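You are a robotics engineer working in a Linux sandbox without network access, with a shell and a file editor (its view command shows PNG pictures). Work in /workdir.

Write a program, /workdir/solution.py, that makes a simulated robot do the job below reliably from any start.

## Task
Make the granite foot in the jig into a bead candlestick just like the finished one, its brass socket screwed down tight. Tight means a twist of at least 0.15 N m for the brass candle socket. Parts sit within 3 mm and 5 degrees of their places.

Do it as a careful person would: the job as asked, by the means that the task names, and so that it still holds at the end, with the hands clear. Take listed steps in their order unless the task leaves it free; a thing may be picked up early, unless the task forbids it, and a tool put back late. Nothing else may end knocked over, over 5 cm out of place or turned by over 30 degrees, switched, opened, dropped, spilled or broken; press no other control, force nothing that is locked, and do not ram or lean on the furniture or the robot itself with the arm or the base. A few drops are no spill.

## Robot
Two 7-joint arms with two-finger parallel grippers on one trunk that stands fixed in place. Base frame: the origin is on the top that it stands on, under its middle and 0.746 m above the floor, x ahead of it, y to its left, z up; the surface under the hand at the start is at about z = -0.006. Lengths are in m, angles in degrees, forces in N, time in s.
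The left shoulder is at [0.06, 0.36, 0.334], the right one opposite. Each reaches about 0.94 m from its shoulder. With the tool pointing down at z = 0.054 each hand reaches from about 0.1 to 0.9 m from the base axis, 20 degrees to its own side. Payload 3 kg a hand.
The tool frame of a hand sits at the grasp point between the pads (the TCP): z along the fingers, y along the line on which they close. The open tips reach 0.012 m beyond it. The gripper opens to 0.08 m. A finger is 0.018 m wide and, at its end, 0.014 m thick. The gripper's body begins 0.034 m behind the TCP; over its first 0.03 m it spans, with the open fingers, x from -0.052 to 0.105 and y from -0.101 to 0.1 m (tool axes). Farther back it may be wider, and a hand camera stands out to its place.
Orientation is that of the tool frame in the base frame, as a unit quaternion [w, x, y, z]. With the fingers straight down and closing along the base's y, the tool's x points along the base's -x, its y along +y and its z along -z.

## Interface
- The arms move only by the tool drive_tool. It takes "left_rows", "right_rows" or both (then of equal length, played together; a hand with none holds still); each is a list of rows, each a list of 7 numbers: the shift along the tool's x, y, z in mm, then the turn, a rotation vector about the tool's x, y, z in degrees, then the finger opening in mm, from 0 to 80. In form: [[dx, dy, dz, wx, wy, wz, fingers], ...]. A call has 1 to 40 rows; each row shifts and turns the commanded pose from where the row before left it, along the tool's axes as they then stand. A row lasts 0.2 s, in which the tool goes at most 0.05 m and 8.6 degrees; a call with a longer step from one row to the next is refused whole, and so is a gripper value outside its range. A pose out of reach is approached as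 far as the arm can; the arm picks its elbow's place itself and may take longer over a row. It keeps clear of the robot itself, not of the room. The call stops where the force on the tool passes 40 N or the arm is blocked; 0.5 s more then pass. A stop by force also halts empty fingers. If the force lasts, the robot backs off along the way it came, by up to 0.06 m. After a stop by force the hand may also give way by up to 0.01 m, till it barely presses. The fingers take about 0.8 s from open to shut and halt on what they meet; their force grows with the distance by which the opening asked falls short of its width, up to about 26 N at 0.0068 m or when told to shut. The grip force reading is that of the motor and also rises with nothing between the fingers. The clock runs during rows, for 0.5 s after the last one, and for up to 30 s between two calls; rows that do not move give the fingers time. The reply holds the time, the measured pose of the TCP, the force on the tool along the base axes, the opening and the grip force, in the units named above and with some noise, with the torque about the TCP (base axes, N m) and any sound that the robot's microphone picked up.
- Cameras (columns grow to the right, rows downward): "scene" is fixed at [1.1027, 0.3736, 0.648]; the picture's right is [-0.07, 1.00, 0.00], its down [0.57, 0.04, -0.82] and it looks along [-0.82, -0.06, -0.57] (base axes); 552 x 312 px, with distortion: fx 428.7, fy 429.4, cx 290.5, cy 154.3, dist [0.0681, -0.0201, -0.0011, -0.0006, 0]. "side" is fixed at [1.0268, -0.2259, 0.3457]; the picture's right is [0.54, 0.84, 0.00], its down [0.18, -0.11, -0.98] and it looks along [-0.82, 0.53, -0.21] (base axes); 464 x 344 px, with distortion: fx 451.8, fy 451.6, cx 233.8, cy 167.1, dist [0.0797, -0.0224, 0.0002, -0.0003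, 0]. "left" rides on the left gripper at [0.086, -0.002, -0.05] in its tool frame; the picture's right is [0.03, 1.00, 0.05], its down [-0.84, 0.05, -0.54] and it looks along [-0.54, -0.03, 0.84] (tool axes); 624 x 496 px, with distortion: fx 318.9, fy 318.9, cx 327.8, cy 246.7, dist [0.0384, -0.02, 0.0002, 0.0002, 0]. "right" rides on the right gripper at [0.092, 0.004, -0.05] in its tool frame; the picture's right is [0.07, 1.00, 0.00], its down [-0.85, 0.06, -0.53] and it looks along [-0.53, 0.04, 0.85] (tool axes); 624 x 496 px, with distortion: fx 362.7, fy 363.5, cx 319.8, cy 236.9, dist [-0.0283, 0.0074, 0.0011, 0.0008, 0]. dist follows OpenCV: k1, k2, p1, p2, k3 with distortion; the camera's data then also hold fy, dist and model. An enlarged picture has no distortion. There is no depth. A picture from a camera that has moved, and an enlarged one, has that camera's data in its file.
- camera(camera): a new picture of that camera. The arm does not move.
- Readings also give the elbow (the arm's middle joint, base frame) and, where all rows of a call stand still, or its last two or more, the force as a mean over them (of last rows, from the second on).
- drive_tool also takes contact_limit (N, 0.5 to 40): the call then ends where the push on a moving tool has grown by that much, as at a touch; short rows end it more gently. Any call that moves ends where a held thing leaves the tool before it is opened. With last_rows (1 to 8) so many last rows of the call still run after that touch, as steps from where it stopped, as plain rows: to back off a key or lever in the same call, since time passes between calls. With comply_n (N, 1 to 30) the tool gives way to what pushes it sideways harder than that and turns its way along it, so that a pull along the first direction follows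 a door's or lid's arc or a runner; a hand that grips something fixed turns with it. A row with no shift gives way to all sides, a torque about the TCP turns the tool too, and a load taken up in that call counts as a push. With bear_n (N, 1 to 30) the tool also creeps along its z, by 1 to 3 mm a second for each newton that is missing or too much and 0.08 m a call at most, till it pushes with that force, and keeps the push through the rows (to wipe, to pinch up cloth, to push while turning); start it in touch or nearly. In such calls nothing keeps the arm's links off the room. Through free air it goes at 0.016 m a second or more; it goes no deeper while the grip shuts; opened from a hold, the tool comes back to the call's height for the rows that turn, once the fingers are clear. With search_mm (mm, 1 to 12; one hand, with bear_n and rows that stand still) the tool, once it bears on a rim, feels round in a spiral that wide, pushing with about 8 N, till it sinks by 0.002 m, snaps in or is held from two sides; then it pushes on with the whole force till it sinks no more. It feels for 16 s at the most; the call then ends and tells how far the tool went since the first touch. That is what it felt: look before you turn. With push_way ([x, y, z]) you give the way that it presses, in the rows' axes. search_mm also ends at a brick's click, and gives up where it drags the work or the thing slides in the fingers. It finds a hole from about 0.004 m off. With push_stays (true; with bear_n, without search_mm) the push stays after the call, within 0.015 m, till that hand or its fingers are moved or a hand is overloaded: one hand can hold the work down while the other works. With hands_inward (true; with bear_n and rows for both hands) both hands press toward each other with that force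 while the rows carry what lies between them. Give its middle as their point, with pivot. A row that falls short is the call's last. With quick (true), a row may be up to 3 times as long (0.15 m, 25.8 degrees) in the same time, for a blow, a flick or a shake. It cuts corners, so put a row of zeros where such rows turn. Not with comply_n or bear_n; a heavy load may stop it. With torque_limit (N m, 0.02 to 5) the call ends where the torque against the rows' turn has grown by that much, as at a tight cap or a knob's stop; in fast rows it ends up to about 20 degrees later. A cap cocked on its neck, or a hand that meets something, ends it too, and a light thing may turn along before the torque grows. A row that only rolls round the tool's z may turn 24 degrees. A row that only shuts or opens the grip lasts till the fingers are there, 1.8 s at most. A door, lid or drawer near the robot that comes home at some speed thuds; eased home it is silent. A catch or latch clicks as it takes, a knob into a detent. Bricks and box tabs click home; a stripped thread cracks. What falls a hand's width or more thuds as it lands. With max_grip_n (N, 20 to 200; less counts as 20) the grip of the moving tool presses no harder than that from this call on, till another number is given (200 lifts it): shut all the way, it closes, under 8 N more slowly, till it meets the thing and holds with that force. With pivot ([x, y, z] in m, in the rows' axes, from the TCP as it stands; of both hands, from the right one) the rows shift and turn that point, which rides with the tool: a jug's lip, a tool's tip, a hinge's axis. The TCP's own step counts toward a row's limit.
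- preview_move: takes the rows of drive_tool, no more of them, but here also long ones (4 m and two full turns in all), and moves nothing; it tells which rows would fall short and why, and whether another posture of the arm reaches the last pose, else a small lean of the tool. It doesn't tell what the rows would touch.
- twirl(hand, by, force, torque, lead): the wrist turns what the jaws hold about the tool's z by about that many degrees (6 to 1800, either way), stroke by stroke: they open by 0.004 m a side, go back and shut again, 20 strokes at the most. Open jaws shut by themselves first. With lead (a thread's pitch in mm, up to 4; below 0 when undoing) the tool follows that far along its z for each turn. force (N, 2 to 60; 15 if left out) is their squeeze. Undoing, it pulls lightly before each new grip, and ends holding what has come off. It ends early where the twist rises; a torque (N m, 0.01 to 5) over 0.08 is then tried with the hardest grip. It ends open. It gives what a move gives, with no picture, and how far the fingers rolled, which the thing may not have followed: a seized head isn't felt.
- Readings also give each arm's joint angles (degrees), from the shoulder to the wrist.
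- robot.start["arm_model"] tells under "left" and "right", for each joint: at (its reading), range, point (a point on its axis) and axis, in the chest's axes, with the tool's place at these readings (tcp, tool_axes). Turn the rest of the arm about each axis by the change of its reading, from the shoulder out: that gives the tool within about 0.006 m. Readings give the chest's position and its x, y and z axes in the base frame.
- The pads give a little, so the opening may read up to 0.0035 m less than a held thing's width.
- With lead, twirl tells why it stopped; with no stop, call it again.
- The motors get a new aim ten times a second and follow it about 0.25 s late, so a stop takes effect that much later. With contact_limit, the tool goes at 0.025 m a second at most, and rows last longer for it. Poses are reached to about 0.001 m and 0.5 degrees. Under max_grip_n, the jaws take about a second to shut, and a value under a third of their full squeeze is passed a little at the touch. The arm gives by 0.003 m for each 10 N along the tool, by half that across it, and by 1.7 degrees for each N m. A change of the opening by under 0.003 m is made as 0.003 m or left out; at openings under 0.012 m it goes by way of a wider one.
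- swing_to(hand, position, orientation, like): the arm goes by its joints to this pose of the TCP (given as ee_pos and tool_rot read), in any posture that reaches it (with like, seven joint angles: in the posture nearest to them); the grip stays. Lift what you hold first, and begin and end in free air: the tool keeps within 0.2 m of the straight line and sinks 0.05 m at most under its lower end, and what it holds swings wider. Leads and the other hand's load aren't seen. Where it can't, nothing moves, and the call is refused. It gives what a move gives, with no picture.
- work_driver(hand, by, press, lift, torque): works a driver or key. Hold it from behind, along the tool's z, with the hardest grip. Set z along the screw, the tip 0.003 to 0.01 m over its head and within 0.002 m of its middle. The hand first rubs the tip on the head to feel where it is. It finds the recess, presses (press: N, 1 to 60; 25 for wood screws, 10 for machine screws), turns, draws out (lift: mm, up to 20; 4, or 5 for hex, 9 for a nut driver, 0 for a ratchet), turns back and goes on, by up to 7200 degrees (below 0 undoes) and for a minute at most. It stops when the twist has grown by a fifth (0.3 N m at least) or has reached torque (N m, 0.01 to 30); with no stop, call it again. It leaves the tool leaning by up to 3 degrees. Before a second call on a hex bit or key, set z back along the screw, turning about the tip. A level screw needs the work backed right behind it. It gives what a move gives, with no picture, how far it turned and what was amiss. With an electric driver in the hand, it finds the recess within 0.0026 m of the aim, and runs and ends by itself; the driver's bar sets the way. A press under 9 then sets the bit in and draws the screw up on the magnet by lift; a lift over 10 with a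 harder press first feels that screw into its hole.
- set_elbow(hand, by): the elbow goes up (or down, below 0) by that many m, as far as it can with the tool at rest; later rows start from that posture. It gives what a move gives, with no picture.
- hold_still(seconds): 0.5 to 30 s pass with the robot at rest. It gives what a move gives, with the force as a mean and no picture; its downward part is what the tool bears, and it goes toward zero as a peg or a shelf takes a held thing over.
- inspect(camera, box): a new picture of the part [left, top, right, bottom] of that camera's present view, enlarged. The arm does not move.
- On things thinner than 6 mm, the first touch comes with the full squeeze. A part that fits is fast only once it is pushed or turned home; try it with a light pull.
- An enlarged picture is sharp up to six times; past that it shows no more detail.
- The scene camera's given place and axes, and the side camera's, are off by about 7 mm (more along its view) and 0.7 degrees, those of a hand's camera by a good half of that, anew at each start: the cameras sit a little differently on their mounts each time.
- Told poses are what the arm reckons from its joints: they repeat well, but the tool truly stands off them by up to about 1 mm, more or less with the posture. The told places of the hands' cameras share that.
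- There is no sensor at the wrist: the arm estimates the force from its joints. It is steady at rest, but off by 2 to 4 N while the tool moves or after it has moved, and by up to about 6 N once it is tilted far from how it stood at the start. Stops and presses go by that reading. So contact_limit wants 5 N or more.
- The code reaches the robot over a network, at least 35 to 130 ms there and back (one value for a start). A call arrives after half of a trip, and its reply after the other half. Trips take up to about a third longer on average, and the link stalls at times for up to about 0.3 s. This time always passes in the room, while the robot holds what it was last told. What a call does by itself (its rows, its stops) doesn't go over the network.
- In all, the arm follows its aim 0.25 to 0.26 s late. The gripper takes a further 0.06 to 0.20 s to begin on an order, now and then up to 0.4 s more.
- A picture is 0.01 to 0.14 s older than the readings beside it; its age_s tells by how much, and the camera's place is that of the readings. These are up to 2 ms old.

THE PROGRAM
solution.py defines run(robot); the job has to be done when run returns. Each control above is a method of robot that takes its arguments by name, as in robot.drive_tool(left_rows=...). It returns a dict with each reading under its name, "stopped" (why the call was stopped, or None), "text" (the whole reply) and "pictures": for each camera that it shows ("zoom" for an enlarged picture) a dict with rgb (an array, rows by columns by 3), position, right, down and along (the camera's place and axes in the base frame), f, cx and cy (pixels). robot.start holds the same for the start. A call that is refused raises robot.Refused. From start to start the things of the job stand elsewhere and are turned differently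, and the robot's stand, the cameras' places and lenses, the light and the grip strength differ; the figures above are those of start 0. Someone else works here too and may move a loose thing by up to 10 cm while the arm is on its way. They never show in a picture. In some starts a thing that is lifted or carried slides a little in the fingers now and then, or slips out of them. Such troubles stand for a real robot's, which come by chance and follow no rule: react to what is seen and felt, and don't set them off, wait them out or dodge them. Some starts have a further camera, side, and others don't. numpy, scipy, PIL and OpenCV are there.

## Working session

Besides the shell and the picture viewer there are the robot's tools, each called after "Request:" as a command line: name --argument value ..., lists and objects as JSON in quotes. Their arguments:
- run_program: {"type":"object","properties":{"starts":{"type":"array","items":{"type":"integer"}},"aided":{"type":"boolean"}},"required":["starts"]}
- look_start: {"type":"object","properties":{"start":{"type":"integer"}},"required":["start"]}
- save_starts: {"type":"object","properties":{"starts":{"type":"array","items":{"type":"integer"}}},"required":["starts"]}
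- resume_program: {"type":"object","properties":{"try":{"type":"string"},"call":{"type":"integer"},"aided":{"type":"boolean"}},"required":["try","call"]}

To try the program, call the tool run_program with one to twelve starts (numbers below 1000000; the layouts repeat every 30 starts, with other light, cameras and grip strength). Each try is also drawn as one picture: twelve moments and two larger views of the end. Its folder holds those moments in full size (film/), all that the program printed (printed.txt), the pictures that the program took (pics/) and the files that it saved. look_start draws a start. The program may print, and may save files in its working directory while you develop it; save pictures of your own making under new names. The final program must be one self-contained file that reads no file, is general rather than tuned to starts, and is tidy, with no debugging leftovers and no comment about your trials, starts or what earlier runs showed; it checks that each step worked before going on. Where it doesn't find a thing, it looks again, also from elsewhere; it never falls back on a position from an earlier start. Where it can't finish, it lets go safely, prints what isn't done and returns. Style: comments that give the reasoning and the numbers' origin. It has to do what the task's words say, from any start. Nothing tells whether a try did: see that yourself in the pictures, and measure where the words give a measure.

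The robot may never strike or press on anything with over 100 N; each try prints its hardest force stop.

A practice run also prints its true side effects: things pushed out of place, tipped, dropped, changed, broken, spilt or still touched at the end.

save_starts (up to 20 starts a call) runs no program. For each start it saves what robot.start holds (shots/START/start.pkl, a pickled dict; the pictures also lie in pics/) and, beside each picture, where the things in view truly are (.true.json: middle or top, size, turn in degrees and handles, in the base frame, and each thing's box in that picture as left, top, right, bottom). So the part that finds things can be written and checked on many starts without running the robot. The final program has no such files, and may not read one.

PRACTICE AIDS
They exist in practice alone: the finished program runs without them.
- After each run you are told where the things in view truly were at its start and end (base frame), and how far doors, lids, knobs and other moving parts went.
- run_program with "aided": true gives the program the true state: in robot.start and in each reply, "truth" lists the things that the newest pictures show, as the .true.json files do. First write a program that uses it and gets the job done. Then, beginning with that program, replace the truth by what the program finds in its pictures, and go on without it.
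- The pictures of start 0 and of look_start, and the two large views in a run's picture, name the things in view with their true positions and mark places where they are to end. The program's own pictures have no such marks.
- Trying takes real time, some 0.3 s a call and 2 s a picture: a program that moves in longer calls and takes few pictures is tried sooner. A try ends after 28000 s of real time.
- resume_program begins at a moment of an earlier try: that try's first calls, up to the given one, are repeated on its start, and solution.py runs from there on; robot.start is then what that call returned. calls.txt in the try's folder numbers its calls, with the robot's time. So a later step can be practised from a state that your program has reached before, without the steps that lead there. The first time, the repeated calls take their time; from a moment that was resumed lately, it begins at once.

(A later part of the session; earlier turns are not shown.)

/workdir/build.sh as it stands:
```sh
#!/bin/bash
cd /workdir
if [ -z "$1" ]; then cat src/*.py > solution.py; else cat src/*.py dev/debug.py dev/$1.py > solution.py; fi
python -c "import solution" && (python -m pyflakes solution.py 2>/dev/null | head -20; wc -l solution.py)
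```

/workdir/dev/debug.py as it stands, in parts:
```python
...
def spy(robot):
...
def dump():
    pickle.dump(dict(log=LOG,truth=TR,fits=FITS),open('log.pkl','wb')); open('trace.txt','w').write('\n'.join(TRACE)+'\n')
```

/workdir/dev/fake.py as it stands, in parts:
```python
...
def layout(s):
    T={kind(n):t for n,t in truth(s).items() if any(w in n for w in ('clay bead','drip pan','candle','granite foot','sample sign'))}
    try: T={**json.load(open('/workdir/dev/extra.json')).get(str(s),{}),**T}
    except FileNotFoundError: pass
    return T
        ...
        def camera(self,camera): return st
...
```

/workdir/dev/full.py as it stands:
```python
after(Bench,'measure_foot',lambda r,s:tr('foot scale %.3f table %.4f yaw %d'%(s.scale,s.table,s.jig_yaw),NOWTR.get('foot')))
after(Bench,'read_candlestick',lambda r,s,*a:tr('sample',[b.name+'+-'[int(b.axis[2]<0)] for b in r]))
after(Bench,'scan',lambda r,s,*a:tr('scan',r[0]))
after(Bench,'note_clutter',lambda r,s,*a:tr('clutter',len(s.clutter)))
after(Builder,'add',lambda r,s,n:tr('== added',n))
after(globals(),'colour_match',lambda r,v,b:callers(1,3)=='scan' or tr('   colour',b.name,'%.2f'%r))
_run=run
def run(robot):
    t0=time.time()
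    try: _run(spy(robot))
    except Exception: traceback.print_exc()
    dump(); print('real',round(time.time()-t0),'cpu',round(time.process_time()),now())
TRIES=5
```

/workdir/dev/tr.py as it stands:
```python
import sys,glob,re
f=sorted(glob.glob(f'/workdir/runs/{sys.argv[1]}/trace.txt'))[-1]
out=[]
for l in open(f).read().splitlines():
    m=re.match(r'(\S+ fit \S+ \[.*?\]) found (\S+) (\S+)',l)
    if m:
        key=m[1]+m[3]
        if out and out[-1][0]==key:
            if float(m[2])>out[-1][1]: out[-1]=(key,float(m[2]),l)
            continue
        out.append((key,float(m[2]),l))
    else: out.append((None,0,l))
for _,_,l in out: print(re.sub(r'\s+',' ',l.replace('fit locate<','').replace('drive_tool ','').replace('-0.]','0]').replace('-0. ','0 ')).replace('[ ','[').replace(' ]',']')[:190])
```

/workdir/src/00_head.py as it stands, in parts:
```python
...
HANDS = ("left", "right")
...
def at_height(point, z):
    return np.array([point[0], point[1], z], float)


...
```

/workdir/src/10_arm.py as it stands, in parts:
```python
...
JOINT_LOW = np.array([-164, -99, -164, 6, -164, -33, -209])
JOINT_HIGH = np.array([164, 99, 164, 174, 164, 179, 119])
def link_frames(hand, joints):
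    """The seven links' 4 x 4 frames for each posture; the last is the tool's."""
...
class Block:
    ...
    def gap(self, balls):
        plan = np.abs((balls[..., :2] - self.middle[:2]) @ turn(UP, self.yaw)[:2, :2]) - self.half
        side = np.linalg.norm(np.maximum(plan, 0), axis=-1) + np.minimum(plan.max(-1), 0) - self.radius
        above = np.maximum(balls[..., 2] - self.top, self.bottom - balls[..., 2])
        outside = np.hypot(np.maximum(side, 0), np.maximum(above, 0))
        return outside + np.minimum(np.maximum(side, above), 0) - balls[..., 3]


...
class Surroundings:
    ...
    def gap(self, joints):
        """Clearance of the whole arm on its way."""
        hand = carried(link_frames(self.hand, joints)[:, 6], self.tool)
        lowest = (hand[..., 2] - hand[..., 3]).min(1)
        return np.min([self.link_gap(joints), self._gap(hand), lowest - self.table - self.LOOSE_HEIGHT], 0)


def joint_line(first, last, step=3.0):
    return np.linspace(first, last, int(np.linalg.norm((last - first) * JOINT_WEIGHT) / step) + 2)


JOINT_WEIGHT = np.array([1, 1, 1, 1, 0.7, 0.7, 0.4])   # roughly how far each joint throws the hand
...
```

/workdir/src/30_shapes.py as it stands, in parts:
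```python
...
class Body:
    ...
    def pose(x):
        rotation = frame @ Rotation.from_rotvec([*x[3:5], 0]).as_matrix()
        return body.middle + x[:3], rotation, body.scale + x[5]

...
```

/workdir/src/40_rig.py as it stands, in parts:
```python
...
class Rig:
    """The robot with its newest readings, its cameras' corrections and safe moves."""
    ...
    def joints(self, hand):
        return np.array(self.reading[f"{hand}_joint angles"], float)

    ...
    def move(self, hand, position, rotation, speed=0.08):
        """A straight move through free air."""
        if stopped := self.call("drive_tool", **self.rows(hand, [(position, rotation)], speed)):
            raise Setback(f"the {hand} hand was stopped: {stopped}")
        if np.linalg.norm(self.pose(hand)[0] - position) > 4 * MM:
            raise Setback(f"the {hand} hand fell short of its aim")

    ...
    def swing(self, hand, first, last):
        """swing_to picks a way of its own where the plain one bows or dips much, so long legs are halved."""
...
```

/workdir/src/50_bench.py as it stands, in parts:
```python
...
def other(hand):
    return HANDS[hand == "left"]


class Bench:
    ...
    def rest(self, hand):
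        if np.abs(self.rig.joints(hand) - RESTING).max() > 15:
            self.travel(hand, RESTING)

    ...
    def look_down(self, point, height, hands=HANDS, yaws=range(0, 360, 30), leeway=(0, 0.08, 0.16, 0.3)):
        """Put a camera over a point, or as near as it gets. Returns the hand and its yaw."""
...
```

```bash
cd /workdir && sed -i "s/callers(1,3)=='scan'/callers(1,3) in ('scan','candidates','confirm')/" dev/full.py && python dev/tr.py 020_start30 | grep -v colour | awk '/== added cream/{f=1} f' | tail -n +4 | head -60; echo;  python dev/tr.py 020_start34 | grep -v colour | awk '/== added blue/{f=1} f' | head -90
```

```text
268/116 scan True
268/116 clutter 12
283/116 went grip the red part left cost 1.9 tilt 38 (np.float64(0.04356564525988109), True) [-20. 12. -8. 150. 59. 46. 25.]
284/116 fingers<pick at [418.6 466.8 76.9] w 43.8 g 0.0 F [-0.2, 0.7, 0.4] 
284/117 confirm [116] found 0.66 red at [420.2 463.8 9.1] axis [0. -0.01 1.] s 0.995 err [0.2 -0.2 0.1]
288/117 feel<pick at [419. 467.7 12.] w 43.8 g 0.1 F [0.6, 0.3, 0.7] 
290/117 fingers<pick at [418.9 467.7 12.1] w 30.7 g 21.4 F [0.5, 0.4, 0.8] 
295/117 went put the red part on the rod left cost 1.0 tilt 38 15 [-11. -10. -8. 146. -3. 81. -2.]
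297/119 put_on_rod [117, 118] found 0.62 thread at [290.2 420.7 154.2] axis [0. 0. 1.] s 1.026 err [0.2 -0.3 -0.6]
297/120 look_at_held [119] found 0.79 red at [342.2 413.6 218.] axis [0.33 0.1 0.94] s 0.998 err [0.2 -0.4 2.]
297/120 !! put_on_rod<add the red part has tipped in the fingers
299/120 !! go<enter could not get into place to put the red part on the rod: no posture is clear
299/120 !! go<enter could not get into place to put the red part on the rod: no posture is clear
299/121 look_at_held [120] found 0.79 red at [341.5 413.4 224.8] axis [-0.01 0. 1.] s 0.996 err [-0.5 -0.6 0.8]
302/121 went put the red part down left cost 0.5 tilt 39 None [36. 17. 6. 140. 7. 62. 7.]
305/121 feel<put_down at [294.5 119.2 11.9] w 30.6 g 20.5 F [-0.9, 1.6, 0.2] stopped in row 14 (left hand): the force on the tool changed by as muc 
307/121 fingers<release at [294.4 119.2 11.8] w 42.6 g 0.0 F [-1.3, 1.3, -0.1] 
310/121 went look down left cost 0.3 tilt 33 0 [30. -10. 3. 130. 18. 88. 28.]
310/126 confirm [125] found 0.63 red at [291.5 120.9 9.1] axis [0. 0. 1.] s 0.998 err [-0.5 -1.1 0.1]
310/126 scan True
310/126 clutter 0
317/126 went grip the red part left cost 0.9 tilt 45 (np.float64(0.04392163183661536), True) [34. 20. 7. 136. 6. 68. 7.]
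318/126 fingers<pick at [295.5 119.3 77.] w 42.6 g 0.1 F [-0.7, 1.4, 0.2] 
318/127 confirm [126] found 0.62 red at [291.4 121.7 9.1] axis [0.01 0. 1.] s 0.995 err [-0.6 -0.3 0.1]
322/127 feel<pick at [294.9 119. 10.9] w 42.6 g 0.0 F [-1.9, 1.7, -0.1] 
324/127 fingers<pick at [294.9 119. 10.8] w 30.7 g 17.0 F [-2.1, 1.6, 0.0] 
329/127 went put the red part on the rod left cost 1.0 tilt 45 15 [-14. -3. -5. 142. -3. 86. -2.]
331/129 put_on_rod [127, 128] found 0.60 thread at [290.2 420.6 155.8] axis [0. 0. 1.] s 1.014 err [0.2 -0.4 0.9]
331/130 look_at_held [129] found 0.86 red at [348.3 415.3 214.6] axis [0.5 0.14 0.85] s 1.000 err [0.3 -0.7 4.6]
331/130 !! put_on_rod<add the red part has tipped in the fingers
331/130 !! add the red part would not go on
333/131 look_at_held [130] found 0.89 red at [347.5 414.7 226.] axis [-0.02 0. 1.] s 0.997 err [-0.5 -0.3 1.]
335/131 went put the red part down left cost 0.4 tilt 46 None [36. 21. 6. 135. 7. 69. 7.]
339/131 feel<put_down at [294. 119.7 10.5] w 30.7 g 16.8 F [-0.9, 1.2, 0.1] stopped in row 14 (left hand): the force on the tool changed by as muc 
340/131 fingers<release at [294. 119.7 10.5] w 42.7 g 0.1 F [-0.9, 1.1, -0.3] 

441/117 == added blue
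444/117 !! call<swing swing_to was refused: it found no way there; nothing moved
450/117 went look down right cost 1.3 tilt 33 210 [143. -44. 4. 160. -27. 80. -56.]
450/122 confirm [121] found 0.96 pan at [-75.8 -122. -3.8] axis [0.01 0 1.] s 0.994 err [0.2 0 -0.8]
450/123 confirm [122] found 0.10 socket at [55.2 65.5 5.1] axis [-1. -0.08 -0.04] s 0.992 err [-4.8 -9.5 -0.9]
450/124 confirm [123] found 0.13 socket at [135.8 -34.8 13.9] axis [0.51 0.86 0.04] s 0.985 err [75.8 -109.8 7.9]
450/125 confirm [124] found 0.14 socket at [64. -13.9 13.9] axis [0.87 -0.49 0] s 0.991 err [4. -88.9 7.9]
450/125 scan True
450/125 clutter 13
450/125 !! call<swing swing_to was refused: it found no way there; nothing moved
477/125 !! find_way<travel no free way for the left arm
501/125 went grip the pan part right cost 3.9 tilt 38 (np.float64(0.06728750273052211), True) [42. -37. 104. 161. -145. 2. 43.]
502/125 fingers<pick at [-76.4 -125.8 72.4] w 67.3 g 0.1 F [-2.3, 0.6, -0.1] 
502/126 confirm [125] found 0.93 pan at [-75.9 -122.4 -3.8] axis [0 0. 1.] s 0.996 err [0.1 -0.4 -0.8]
506/126 feel<pick at [-77.2 -125.8 7.3] w 67.3 g 0.1 F [-1.7, -1.0, 1.1] 
508/126 fingers<pick at [-77.1 -125.9 7.2] w 53.1 g 18.6 F [-1.8, -1.0, 1.3] 
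516/126 !! call<swing swing_to was refused: it found no way there; nothing moved
529/126 !! call<swing swing_to was refused: it found no way there; nothing moved
529/126 !! call<swing swing_to was refused: it found no way there; nothing moved
529/126 !! call<swing swing_to was refused: it found no way there; nothing moved
529/126 !! call<swing swing_to was refused: it found no way there; nothing moved
529/126 !! call<swing swing_to was refused: it found no way there; nothing moved
529/126 !! call<swing swing_to was refused: it found no way there; nothing moved
529/126 !! call<swing swing_to was refused: it found no way there; nothing moved
529/126 !! go<enter could not get into place to put the pan part on the rod: swing_to was refused: it found no way there; nothing moved
529/126 !! call<swing swing_to was refused: it found no way there; nothing moved
529/126 !! call<swing swing_to was refused: it found no way there; nothing moved
529/126 !! call<swing swing_to was refused: it found no way there; nothing moved
529/126 !! call<swing swing_to was refused: it found no way there; nothing moved
529/126 !! call<swing swing_to was refused: it found no way there; nothing moved
529/126 !! call<swing swing_to was refused: it found no way there; nothing moved
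529/126 !! call<swing swing_to was refused: it found no way there; nothing moved
529/126 !! call<swing swing_to was refused: it found no way there; nothing moved
529/126 !! go<enter could not get into place to put the pan part on the rod: swing_to was refused: it found no way there; nothing moved
529/126 !! call<swing swing_to was refused: it found no way there; nothing moved
529/126 !! call<swing swing_to was refused: it found no way there; nothing moved
529/126 !! call<swing swing_to was refused: it found no way there; nothing moved
529/126 !! call<swing swing_to was refused: it found no way there; nothing moved
529/126 !! call<swing swing_to was refused: it found no way there; nothing moved
529/126 !! call<swing swing_to was refused: it found no way there; nothing moved
529/126 !! call<swing swing_to was refused: it found no way there; nothing moved
529/126 !! call<swing swing_to was refused: it found no way there; nothing moved
529/126 !! go<enter could not get into place to put the pan part on the rod: swing_to was refused: it found no way there; nothing moved
529/127 look_at_held [126] found 0.71 pan at [-218.6 -449.9 1196.1] axis [0.58 0.78 0.21] s 0.996 err [-0.6 -0.9 -0.9]
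529/127 !! call<swing swing_to was refused: it found no way there; nothing moved
545/127 went put the pan part down right cost 5.5 tilt 38 None [33. -46. 106. 155. -139. -9. 46.]
549/127 feel<put_down at [-64.7 -102.3 7.1] w 53.1 g 18.9 F [-1.3, -0.9, 0.4] stopped in row 14 (right hand): the force on the tool changed by as mu 
550/127 fingers<release at [-64.7 -102.3 7.1] w 65.0 g 0.0 F [-1.7, -1.1, 0.1] 
559/127 went look down right cost 1.3 tilt 33 180 [118. -31. 16. 150. -16. 83. -44.]
559/132 confirm [131] found 0.96 pan at [-63.3 -99. -3.8] axis [0. 0 1.] s 0.994 err [-0.3 0. -0.8]
559/133 confirm [132] found 0.13 socket at [59.6 75.8 5.1] axis [-0.31 -0.95 -0.02] s 0.983 err [-0.4 0.8 -0.9]
559/134 confirm [133] found 0.31 socket at [-367.6 126.6 5.1] axis [-0.76 -0.65 0.04] s 0.994 err [-427.6 51.6 -0.9]
559/135 confirm [134] found 0.10 socket at [130.8 -78.9 13.9] axis [-0.77 -0.64 0.02] s 0.999 err [70.8 -153.9 7.9]
559/135 scan True
559/135 clutter 12
572/135 !! call<swing swing_to was refused: it found no way there; nothing moved
572/135 !! call<swing swing_to was refused: it found no way there; nothing moved
572/135 !! go<enter could not get into place to grip the pan part: swing_to was refused: it found no way there; nothing moved
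572/135 !! call<swing swing_to was refused: it found no way there; nothing moved
606/135 went grip the pan part left cost 2.7 tilt 38 (np.float64(0.06727313702628257), True) [-20. -48. 128. 113. 20. 72. -41.]
607/135 fingers<pick at [-66.2 -101.9 71.9] w 67.3 g 0.0 F [-0.1, 0.7, -0.9] 
607/136 confirm [135] found 0.92 pan at [-63.3 -99.5 -3.8] axis [0 0. 1.] s 0.992 err [-0.3 -0.5 -0.8]
611/136 feel<pick at [-66.4 -102.1 10.4] w 67.3 g 0.1 F [1.5, 0.8, 2.2] stopped in row 11 (left hand): the force on the tool changed by as muc 
611/136 !! pick<add the hand touched something on its way down to the pan part
611/136 !! add the pan part would not go on
```

```bash
cd /workdir && cat dev/show.py | head -40; python dev/show.py 020_start50 "[150,151,152,153]" 4 0.7 x
```

```text
from common import *
src()
D=getlog(sys.argv[1]); L=D['log']
if len(sys.argv)==2:
    print(' '.join(f"{i}:{e['tag']}" for i,e in enumerate(L) if i==0 or e['tag']!=L[i-1]['tag']),len(L)); sys.exit()
sel=eval(sys.argv[2]); n=int(sys.argv[3]); sc=float(sys.argv[4])
ims=[]
for i in sel:
    if i>=len(L): continue
    e=L[i]; v=View(pic(e),e['err'] if e['err'] is not None else (0,)*6); k=sc*624/v.size[0]
    im=cv2.resize(v.rgb,None,fx=k,fy=k,interpolation=cv2.INTER_AREA)
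    fits=[f for f in D.get('fits',[]) if i in f[0]]
    if fits and len(sys.argv)<6:
        _,name,prof,m,a,s,f=max(fits,key=lambda f:f[-1])
        dots(im,(v.project(Body(name,Shape(prof/MM),m,a,s).outline(v)[0])+.5)*k-.5,r=0.8)
    ims.append(label(im,f"{i} {e['tag']}"))
save('log.png',grid(ims,n))
```

View /workdir/view/log.png

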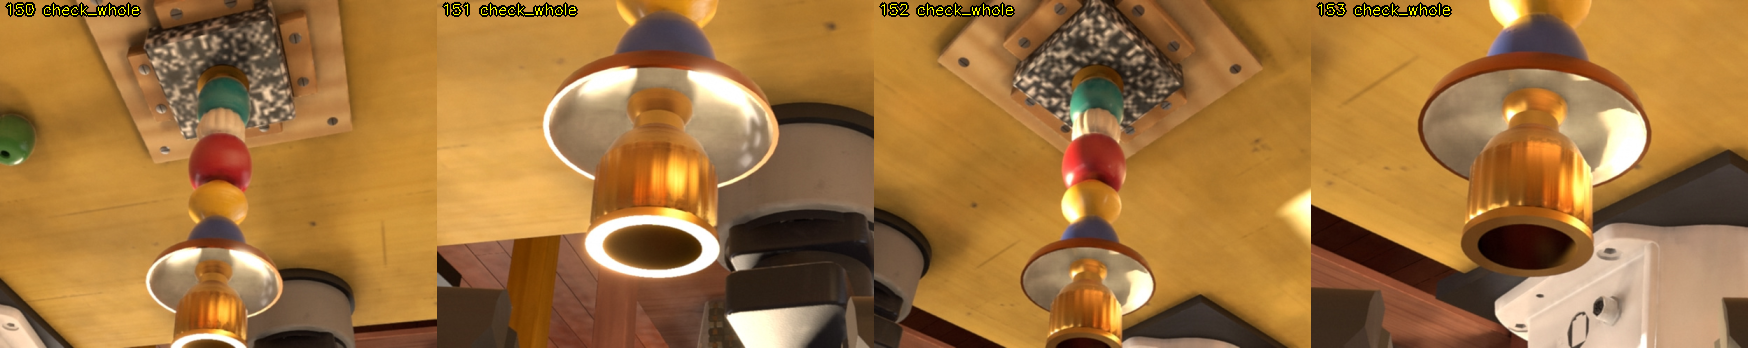

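```bash
cd /workdir && python dev/show.py 020_start30 "[119,120,129,130]" 4 0.75; cat dev/fake.py; cat dev/common.py | head -70
```

```text
from common import *
import time
src()
np.set_printoptions(suppress=True,linewidth=200)
def layout(s):
    T={kind(n):t for n,t in truth(s).items() if any(w in n for w in ('clay bead','drip pan','candle','granite foot','sample sign'))}
    try: T={**json.load(open('/workdir/dev/extra.json')).get(str(s),{}),**T}
    except FileNotFoundError: pass
    return T
def builder(s):
    T=layout(s); st=load(s)
    if 'foot' not in T: return None,T
    class R:
        start=st
        def camera(self,camera): return st
    B=Builder(R()); b=B.bench; f=T['foot']; b.scale=sc=f['size'][2]/0.1573
    for h in HANDS: st[h+'_joint angles']=RESTING.copy()
    b.table=f['foot_top_z'][0]-PLATE_HEIGHT*sc
    b.post=Body('post',POST,at_height(f['centre'],f['foot_top_z'][1]-POST.height*sc/2),UP,sc); b.jig_yaw=f['yaw']
    S=T.get('sample',dict(centre=[2,2,0],foot_top_z=[0,.18])); b.sample=Body('sample',CROWN,at_height(S['centre'],S['foot_top_z'][1]-0.02),UP,1)
    b.middle,b.seen_radius=b.post.middle,WORK_RADIUS
    for n in SHAPES:
        if n in T: b.loose[n]=Body(n,SHAPES[n],np.array(T[n]['centre']),UP if n!='socket' else -heading(T[n]['yaw']),sc)
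    return B,T
def tilt(o): R=o.poses[-1][1]; return round(np.degrees(np.arctan2(R[2,0],-R[2,2])))
if __name__=='__main__':
  for s in eval(sys.argv[1]):
    B,T=builder(s)
    if not B: print(s,'no foot'); continue
    out=[];t0=time.time()
    for n in 'teal cream red yellow blue pan socket'.split():
        o=next(B.rig.workable(B.grip_options(B.bench.loose[n],NO_BALLS),afresh=True),None)
        out.append(n[:3]+(':NONE' if o is None else ':%s%d%s %.1f'%(o.hand[0],tilt(o),'' if o.detail[1] else 'FETCH',o.cost)))
        B.bench.stack.append(B.seated(n)); B.bench.loose.pop(n)
    print(s,*out,'%.0fs'%(time.time()-t0),flush=True)
import pickle, json, glob, numpy as np, cv2
def load(s): return pickle.load(open(f'/workdir/shots/{s}/start.pkl','rb'))
def truth(s):
    T={}
    for f in glob.glob(f'/workdir/shots/{s}/pics/*.true.json'):
        for t in json.load(open(f))['things']:
            d=T.setdefault(t['name'],dict(t,boxes={}))
            d['boxes'][f.split('_')[-1].split('.')[0]]=t.get('box')
    return T
def save(name,img): cv2.imwrite('/workdir/view/'+name, np.ascontiguousarray(img[...,::-1]) if img.ndim==3 else img)
def grid(imgs,n):
    h=max(i.shape[0] for i in imgs); w=max(i.shape[1] for i in imgs)
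    R=(len(imgs)+n-1)//n
    o=np.zeros((R*h,n*w,3),np.uint8)
    for k,i in enumerate(imgs):
        if i.ndim==2: i=np.dstack([i]*3)
        o[k//n*h:k//n*h+i.shape[0],k%n*w:k%n*w+i.shape[1]]=i
    return o
import sys
def src(*names):
    g=sys._getframe(1).f_globals
    for f in sorted(glob.glob('/workdir/src/*.py')):
        if not names or f.split('/')[-1][:2] in names: exec(compile(open(f).read(),f,'exec'),g)
def getlog(d):
    d=sorted(glob.glob(f'/workdir/runs/{d}'))[-1]
    D=pickle.load(open(d+'/log.pkl','rb'))
    errs={}
    for e in D['log']:
        if e['err'] is not None: errs[e['hand']]=e['err']
    for e in D['log']:
        e['cal']=errs.get(e['hand'])
    return D
def pic(e): return dict(e['pic'],rgb=cv2.imdecode(e['pic']['rgb'],1))
def label(im,t,y=14): cv2.putText(im,str(t),(4,y),0,0.5,(0,0,0),3); cv2.putText(im,str(t),(4,y),0,0.5,(255,255,0),1); return im
def dots(im,px,c=(0,255,0),r=1):
    for u in np.atleast_2d(px):
        if np.abs(u).max()<1e4: cv2.circle(im,tuple(np.round(u*8).astype(int)),int(r*8),c,-1,cv2.LINE_AA,3)
    return im
def q2R(q):
    from scipy.spatial.transform import Rotation
    return Rotation.from_quat([q[1],q[2],q[3],q[0]]).as_matrix()
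def view(e,cal=True):
    g=sys._getframe(1).f_globals
    v=g['View'](pic(e),e['cal'] if cal else None); h=e['hand']; r=e['reading']
    v.pose=np.array(r[h+'_ee_pos']),q2R(r[h+'_tool_rot']); v.w=r[h+'_width']
    g['cover_fingers'](v,*v.pose,v.w); return v
def kind(n): return {'enamel':'pan','brass':'socket','granite':'foot','finished':'sample','sample':'sign'}.get(n.split()[0],n.split()[0])
```

View /workdir/view/log.png

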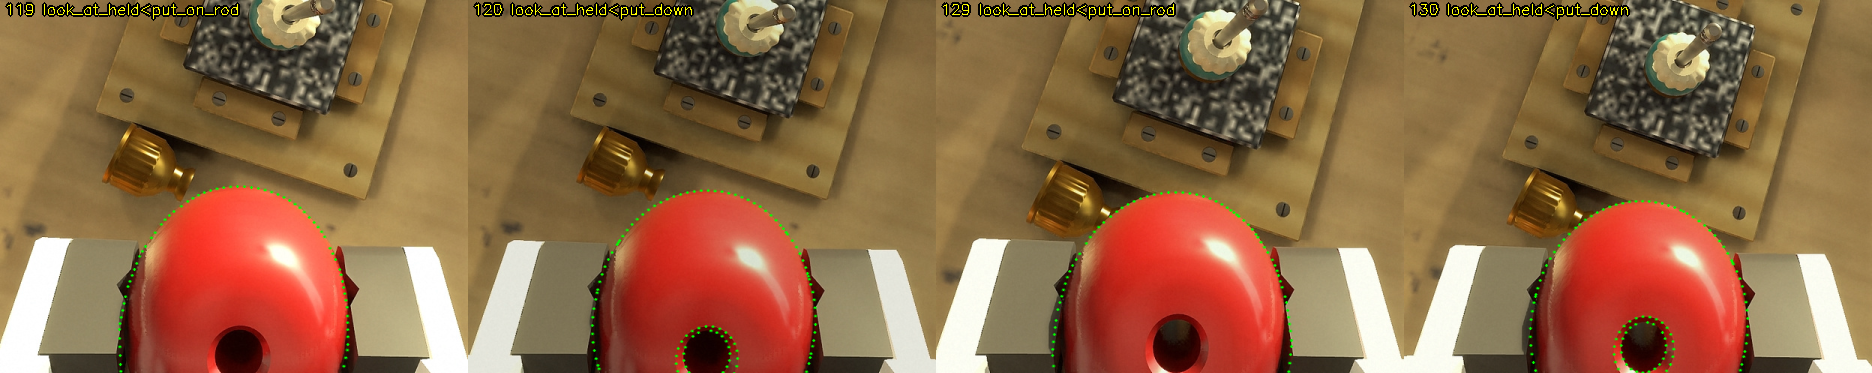

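```bash
cd /workdir && ls runs/020_start34; grep -n -i "refus" runs/020_start34/calls.txt | head -5; sed -n '300,306p' runs/020_start34/calls.txt | cut -c1-400
```

```text
calls.txt
film
film.png
log.pkl
pics
printed.txt
solution.py
trace.txt
300 456.5 s inspect
301 462.5 s swing_to
302 464.3 s swing_to
303 466.0 s swing_to
304 468.6 s swing_to
305 470.4 s swing_to
306 472.8 s swing_to
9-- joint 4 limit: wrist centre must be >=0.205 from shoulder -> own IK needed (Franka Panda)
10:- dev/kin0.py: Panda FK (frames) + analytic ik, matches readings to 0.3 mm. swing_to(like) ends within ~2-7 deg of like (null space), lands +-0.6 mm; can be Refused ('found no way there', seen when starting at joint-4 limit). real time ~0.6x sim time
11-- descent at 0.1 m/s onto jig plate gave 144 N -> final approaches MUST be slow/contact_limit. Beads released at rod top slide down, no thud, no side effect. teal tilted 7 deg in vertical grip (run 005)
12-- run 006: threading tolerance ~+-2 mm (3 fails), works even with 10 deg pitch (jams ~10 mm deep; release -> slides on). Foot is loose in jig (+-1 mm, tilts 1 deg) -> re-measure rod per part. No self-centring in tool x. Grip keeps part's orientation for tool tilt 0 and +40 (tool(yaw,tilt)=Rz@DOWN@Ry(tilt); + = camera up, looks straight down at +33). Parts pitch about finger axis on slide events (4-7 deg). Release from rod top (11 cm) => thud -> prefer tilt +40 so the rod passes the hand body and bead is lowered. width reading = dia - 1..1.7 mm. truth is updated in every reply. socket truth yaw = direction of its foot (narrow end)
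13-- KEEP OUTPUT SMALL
--
```

```bash
cd /workdir && python dev/tr.py 020_start41 | grep -v colour | awk '/== added teal/{f=1} f' | head -14; python dev/fake.py "[11,4]"
```

```text
184/73 == added teal
186/73 went look down left cost 0.4 tilt 33 300 [76. -17. 3. 137. 11. 91. 16.]
186/78 confirm [77] found 0.39 purple at [144.4 315.3 5.8] axis [0. -0.03 1.] s 0.997 err [0.4 2.3 -0.2]
186/79 confirm [78] found 0.26 yellow at [454. 43.9 4.8] axis [0.62 0.37 0.69] s 0.999 err [93. 238.9 0.8]
186/80 confirm [79] found 0.18 yellow at [-127.8 35.5 6.7] axis [-0.83 0.56 0.03] s 0.992 err [-488.8 230.5 2.7]
186/81 confirm [80] found 0.42 cream at [61.1 65. 2.8] axis [-0.03 0.03 1.] s 0.995 err [0.1 1. -0.2]
186/82 confirm [81] found 0.41 cream at [61.1 65.2 2.8] axis [-0.01 0.03 1.] s 0.997 err [0.1 1.2 -0.2]
186/83 confirm [82] found 0.21 cream at [167.6 -56.7 11.7] axis [0.04 0.03 1.] s 1.001 err [106.6 -120.7 8.7]
186/84 confirm [83] found 0.22 cream at [155.8 56. 14.3] axis [-0.13 0.99 -0.03] s 1.001 err [94.8 -8. 11.3]
186/85 confirm [84] found 0.22 cream at [264.2 76. 14.3] axis [-0.15 0.99 -0.05] s 0.993 err [203.2 12. 11.3]
186/86 confirm [85] found 0.19 cream at [-87.2 263.9 5.4] axis [0.05 1. -0.01] s 0.995 err [-148.2 199.9 2.4]
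186/86 scan True
186/86 clutter 0
186/86 !! go<enter could not get into place to grip the cream part: no posture is clear
11 no foot
4 no foot
```

```bash
cd /workdir && cat > dev/swingtest.py <<'EOF'
def run(robot):
    rig=Rig(spy(robot)); b=Bench(rig); out=[]
    for hand in HANDS:
        position, rotation = rig.pose(hand); rig.move(hand, at_height(position, max(position[2], 0.33)), rotation)
    for p in ([0.35,0,0],[0.1,0.2,0],[0.1,-0.2,0],b.middle):
        with contextlib.suppress(Setback):
            h,_=b.look_down(np.array(p,float),0.65); rig.robot.camera(camera=h)
    rng=np.random.default_rng(int(abs(robot.start['left_ee_pos'][0])*1e4))
    for hand in HANDS:
        b.rest(hand); b.rest(other(hand)); b.rest(hand)
        room=b.room(hand,other_joints=rig.joints(other(hand))); n=0
        while n<70:
            first=rig.joints(hand); last=np.clip(first+rng.normal(0,25,7)/JOINT_WEIGHT*[1,1,1,1,1,1,.6],JOINT_LOW+5,JOINT_HIGH-5)
            g=room.gap(joint_line(first,last))
            if g.min()<min(0.012,g[0]-0.001): continue
            frames = link_frames(hand, np.linspace(first, last, 9))[:, 6]; path = frames[:, :3, 3]
            if (np.abs(last - first).max() > 100 or path[:, 2].min() < path[[0, -1], 2].min() - 0.02 or np.linalg.norm(path - np.linspace(path[0], path[-1], 9), axis=1).max() > 0.1): continue
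            n+=1
            try: rig.swing(hand,first,last); out.append((hand,first,last,rig.joints(hand),'',g.min()))
            except Setback as e: out.append((hand,first,last,rig.joints(hand),str(e),g.min()))
        with contextlib.suppress(Setback): b.rest(hand)
    pickle.dump(out,open('swings.pkl','wb')); dump()
    print(sum(bool(o[4]) for o in out),'refused of',len(out))
EOF
./build.sh swingtest; python - <<'EOF'
import sys; sys.path.insert(0,'/workdir/dev')
import fake
need='teal cream red yellow blue pan socket green purple foot sample sign'.split()
for s in range(30):
    T=fake.layout(s); m=[n for n in need if n not in T]
    if m: print(s,m)
EOF
```

```text
1960 solution.py
2 ['foot', 'sample']
4 ['green', 'purple', 'foot', 'sample', 'sign']
6 ['green', 'foot']
8 ['green', 'purple']
11 ['green', 'purple', 'foot']
12 ['foot']
13 ['foot', 'sample', 'sign']
15 ['purple']
16 ['foot']
17 ['foot', 'sample', 'sign']
18 ['green', 'purple', 'foot', 'sample', 'sign']
21 ['green', 'purple', 'foot']
23 ['green', 'purple', 'foot', 'sample', 'sign']
24 ['green', 'purple']
25 ['green', 'purple', 'foot', 'sample', 'sign']
26 ['purple']
29 ['green', 'purple', 'foot', 'sample', 'sign']
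```

```bash
cd /workdir && sed -i 's/while n<70/while n<22/' dev/swingtest.py && ./build.sh swingtest
```

```text
1960 solution.py
```

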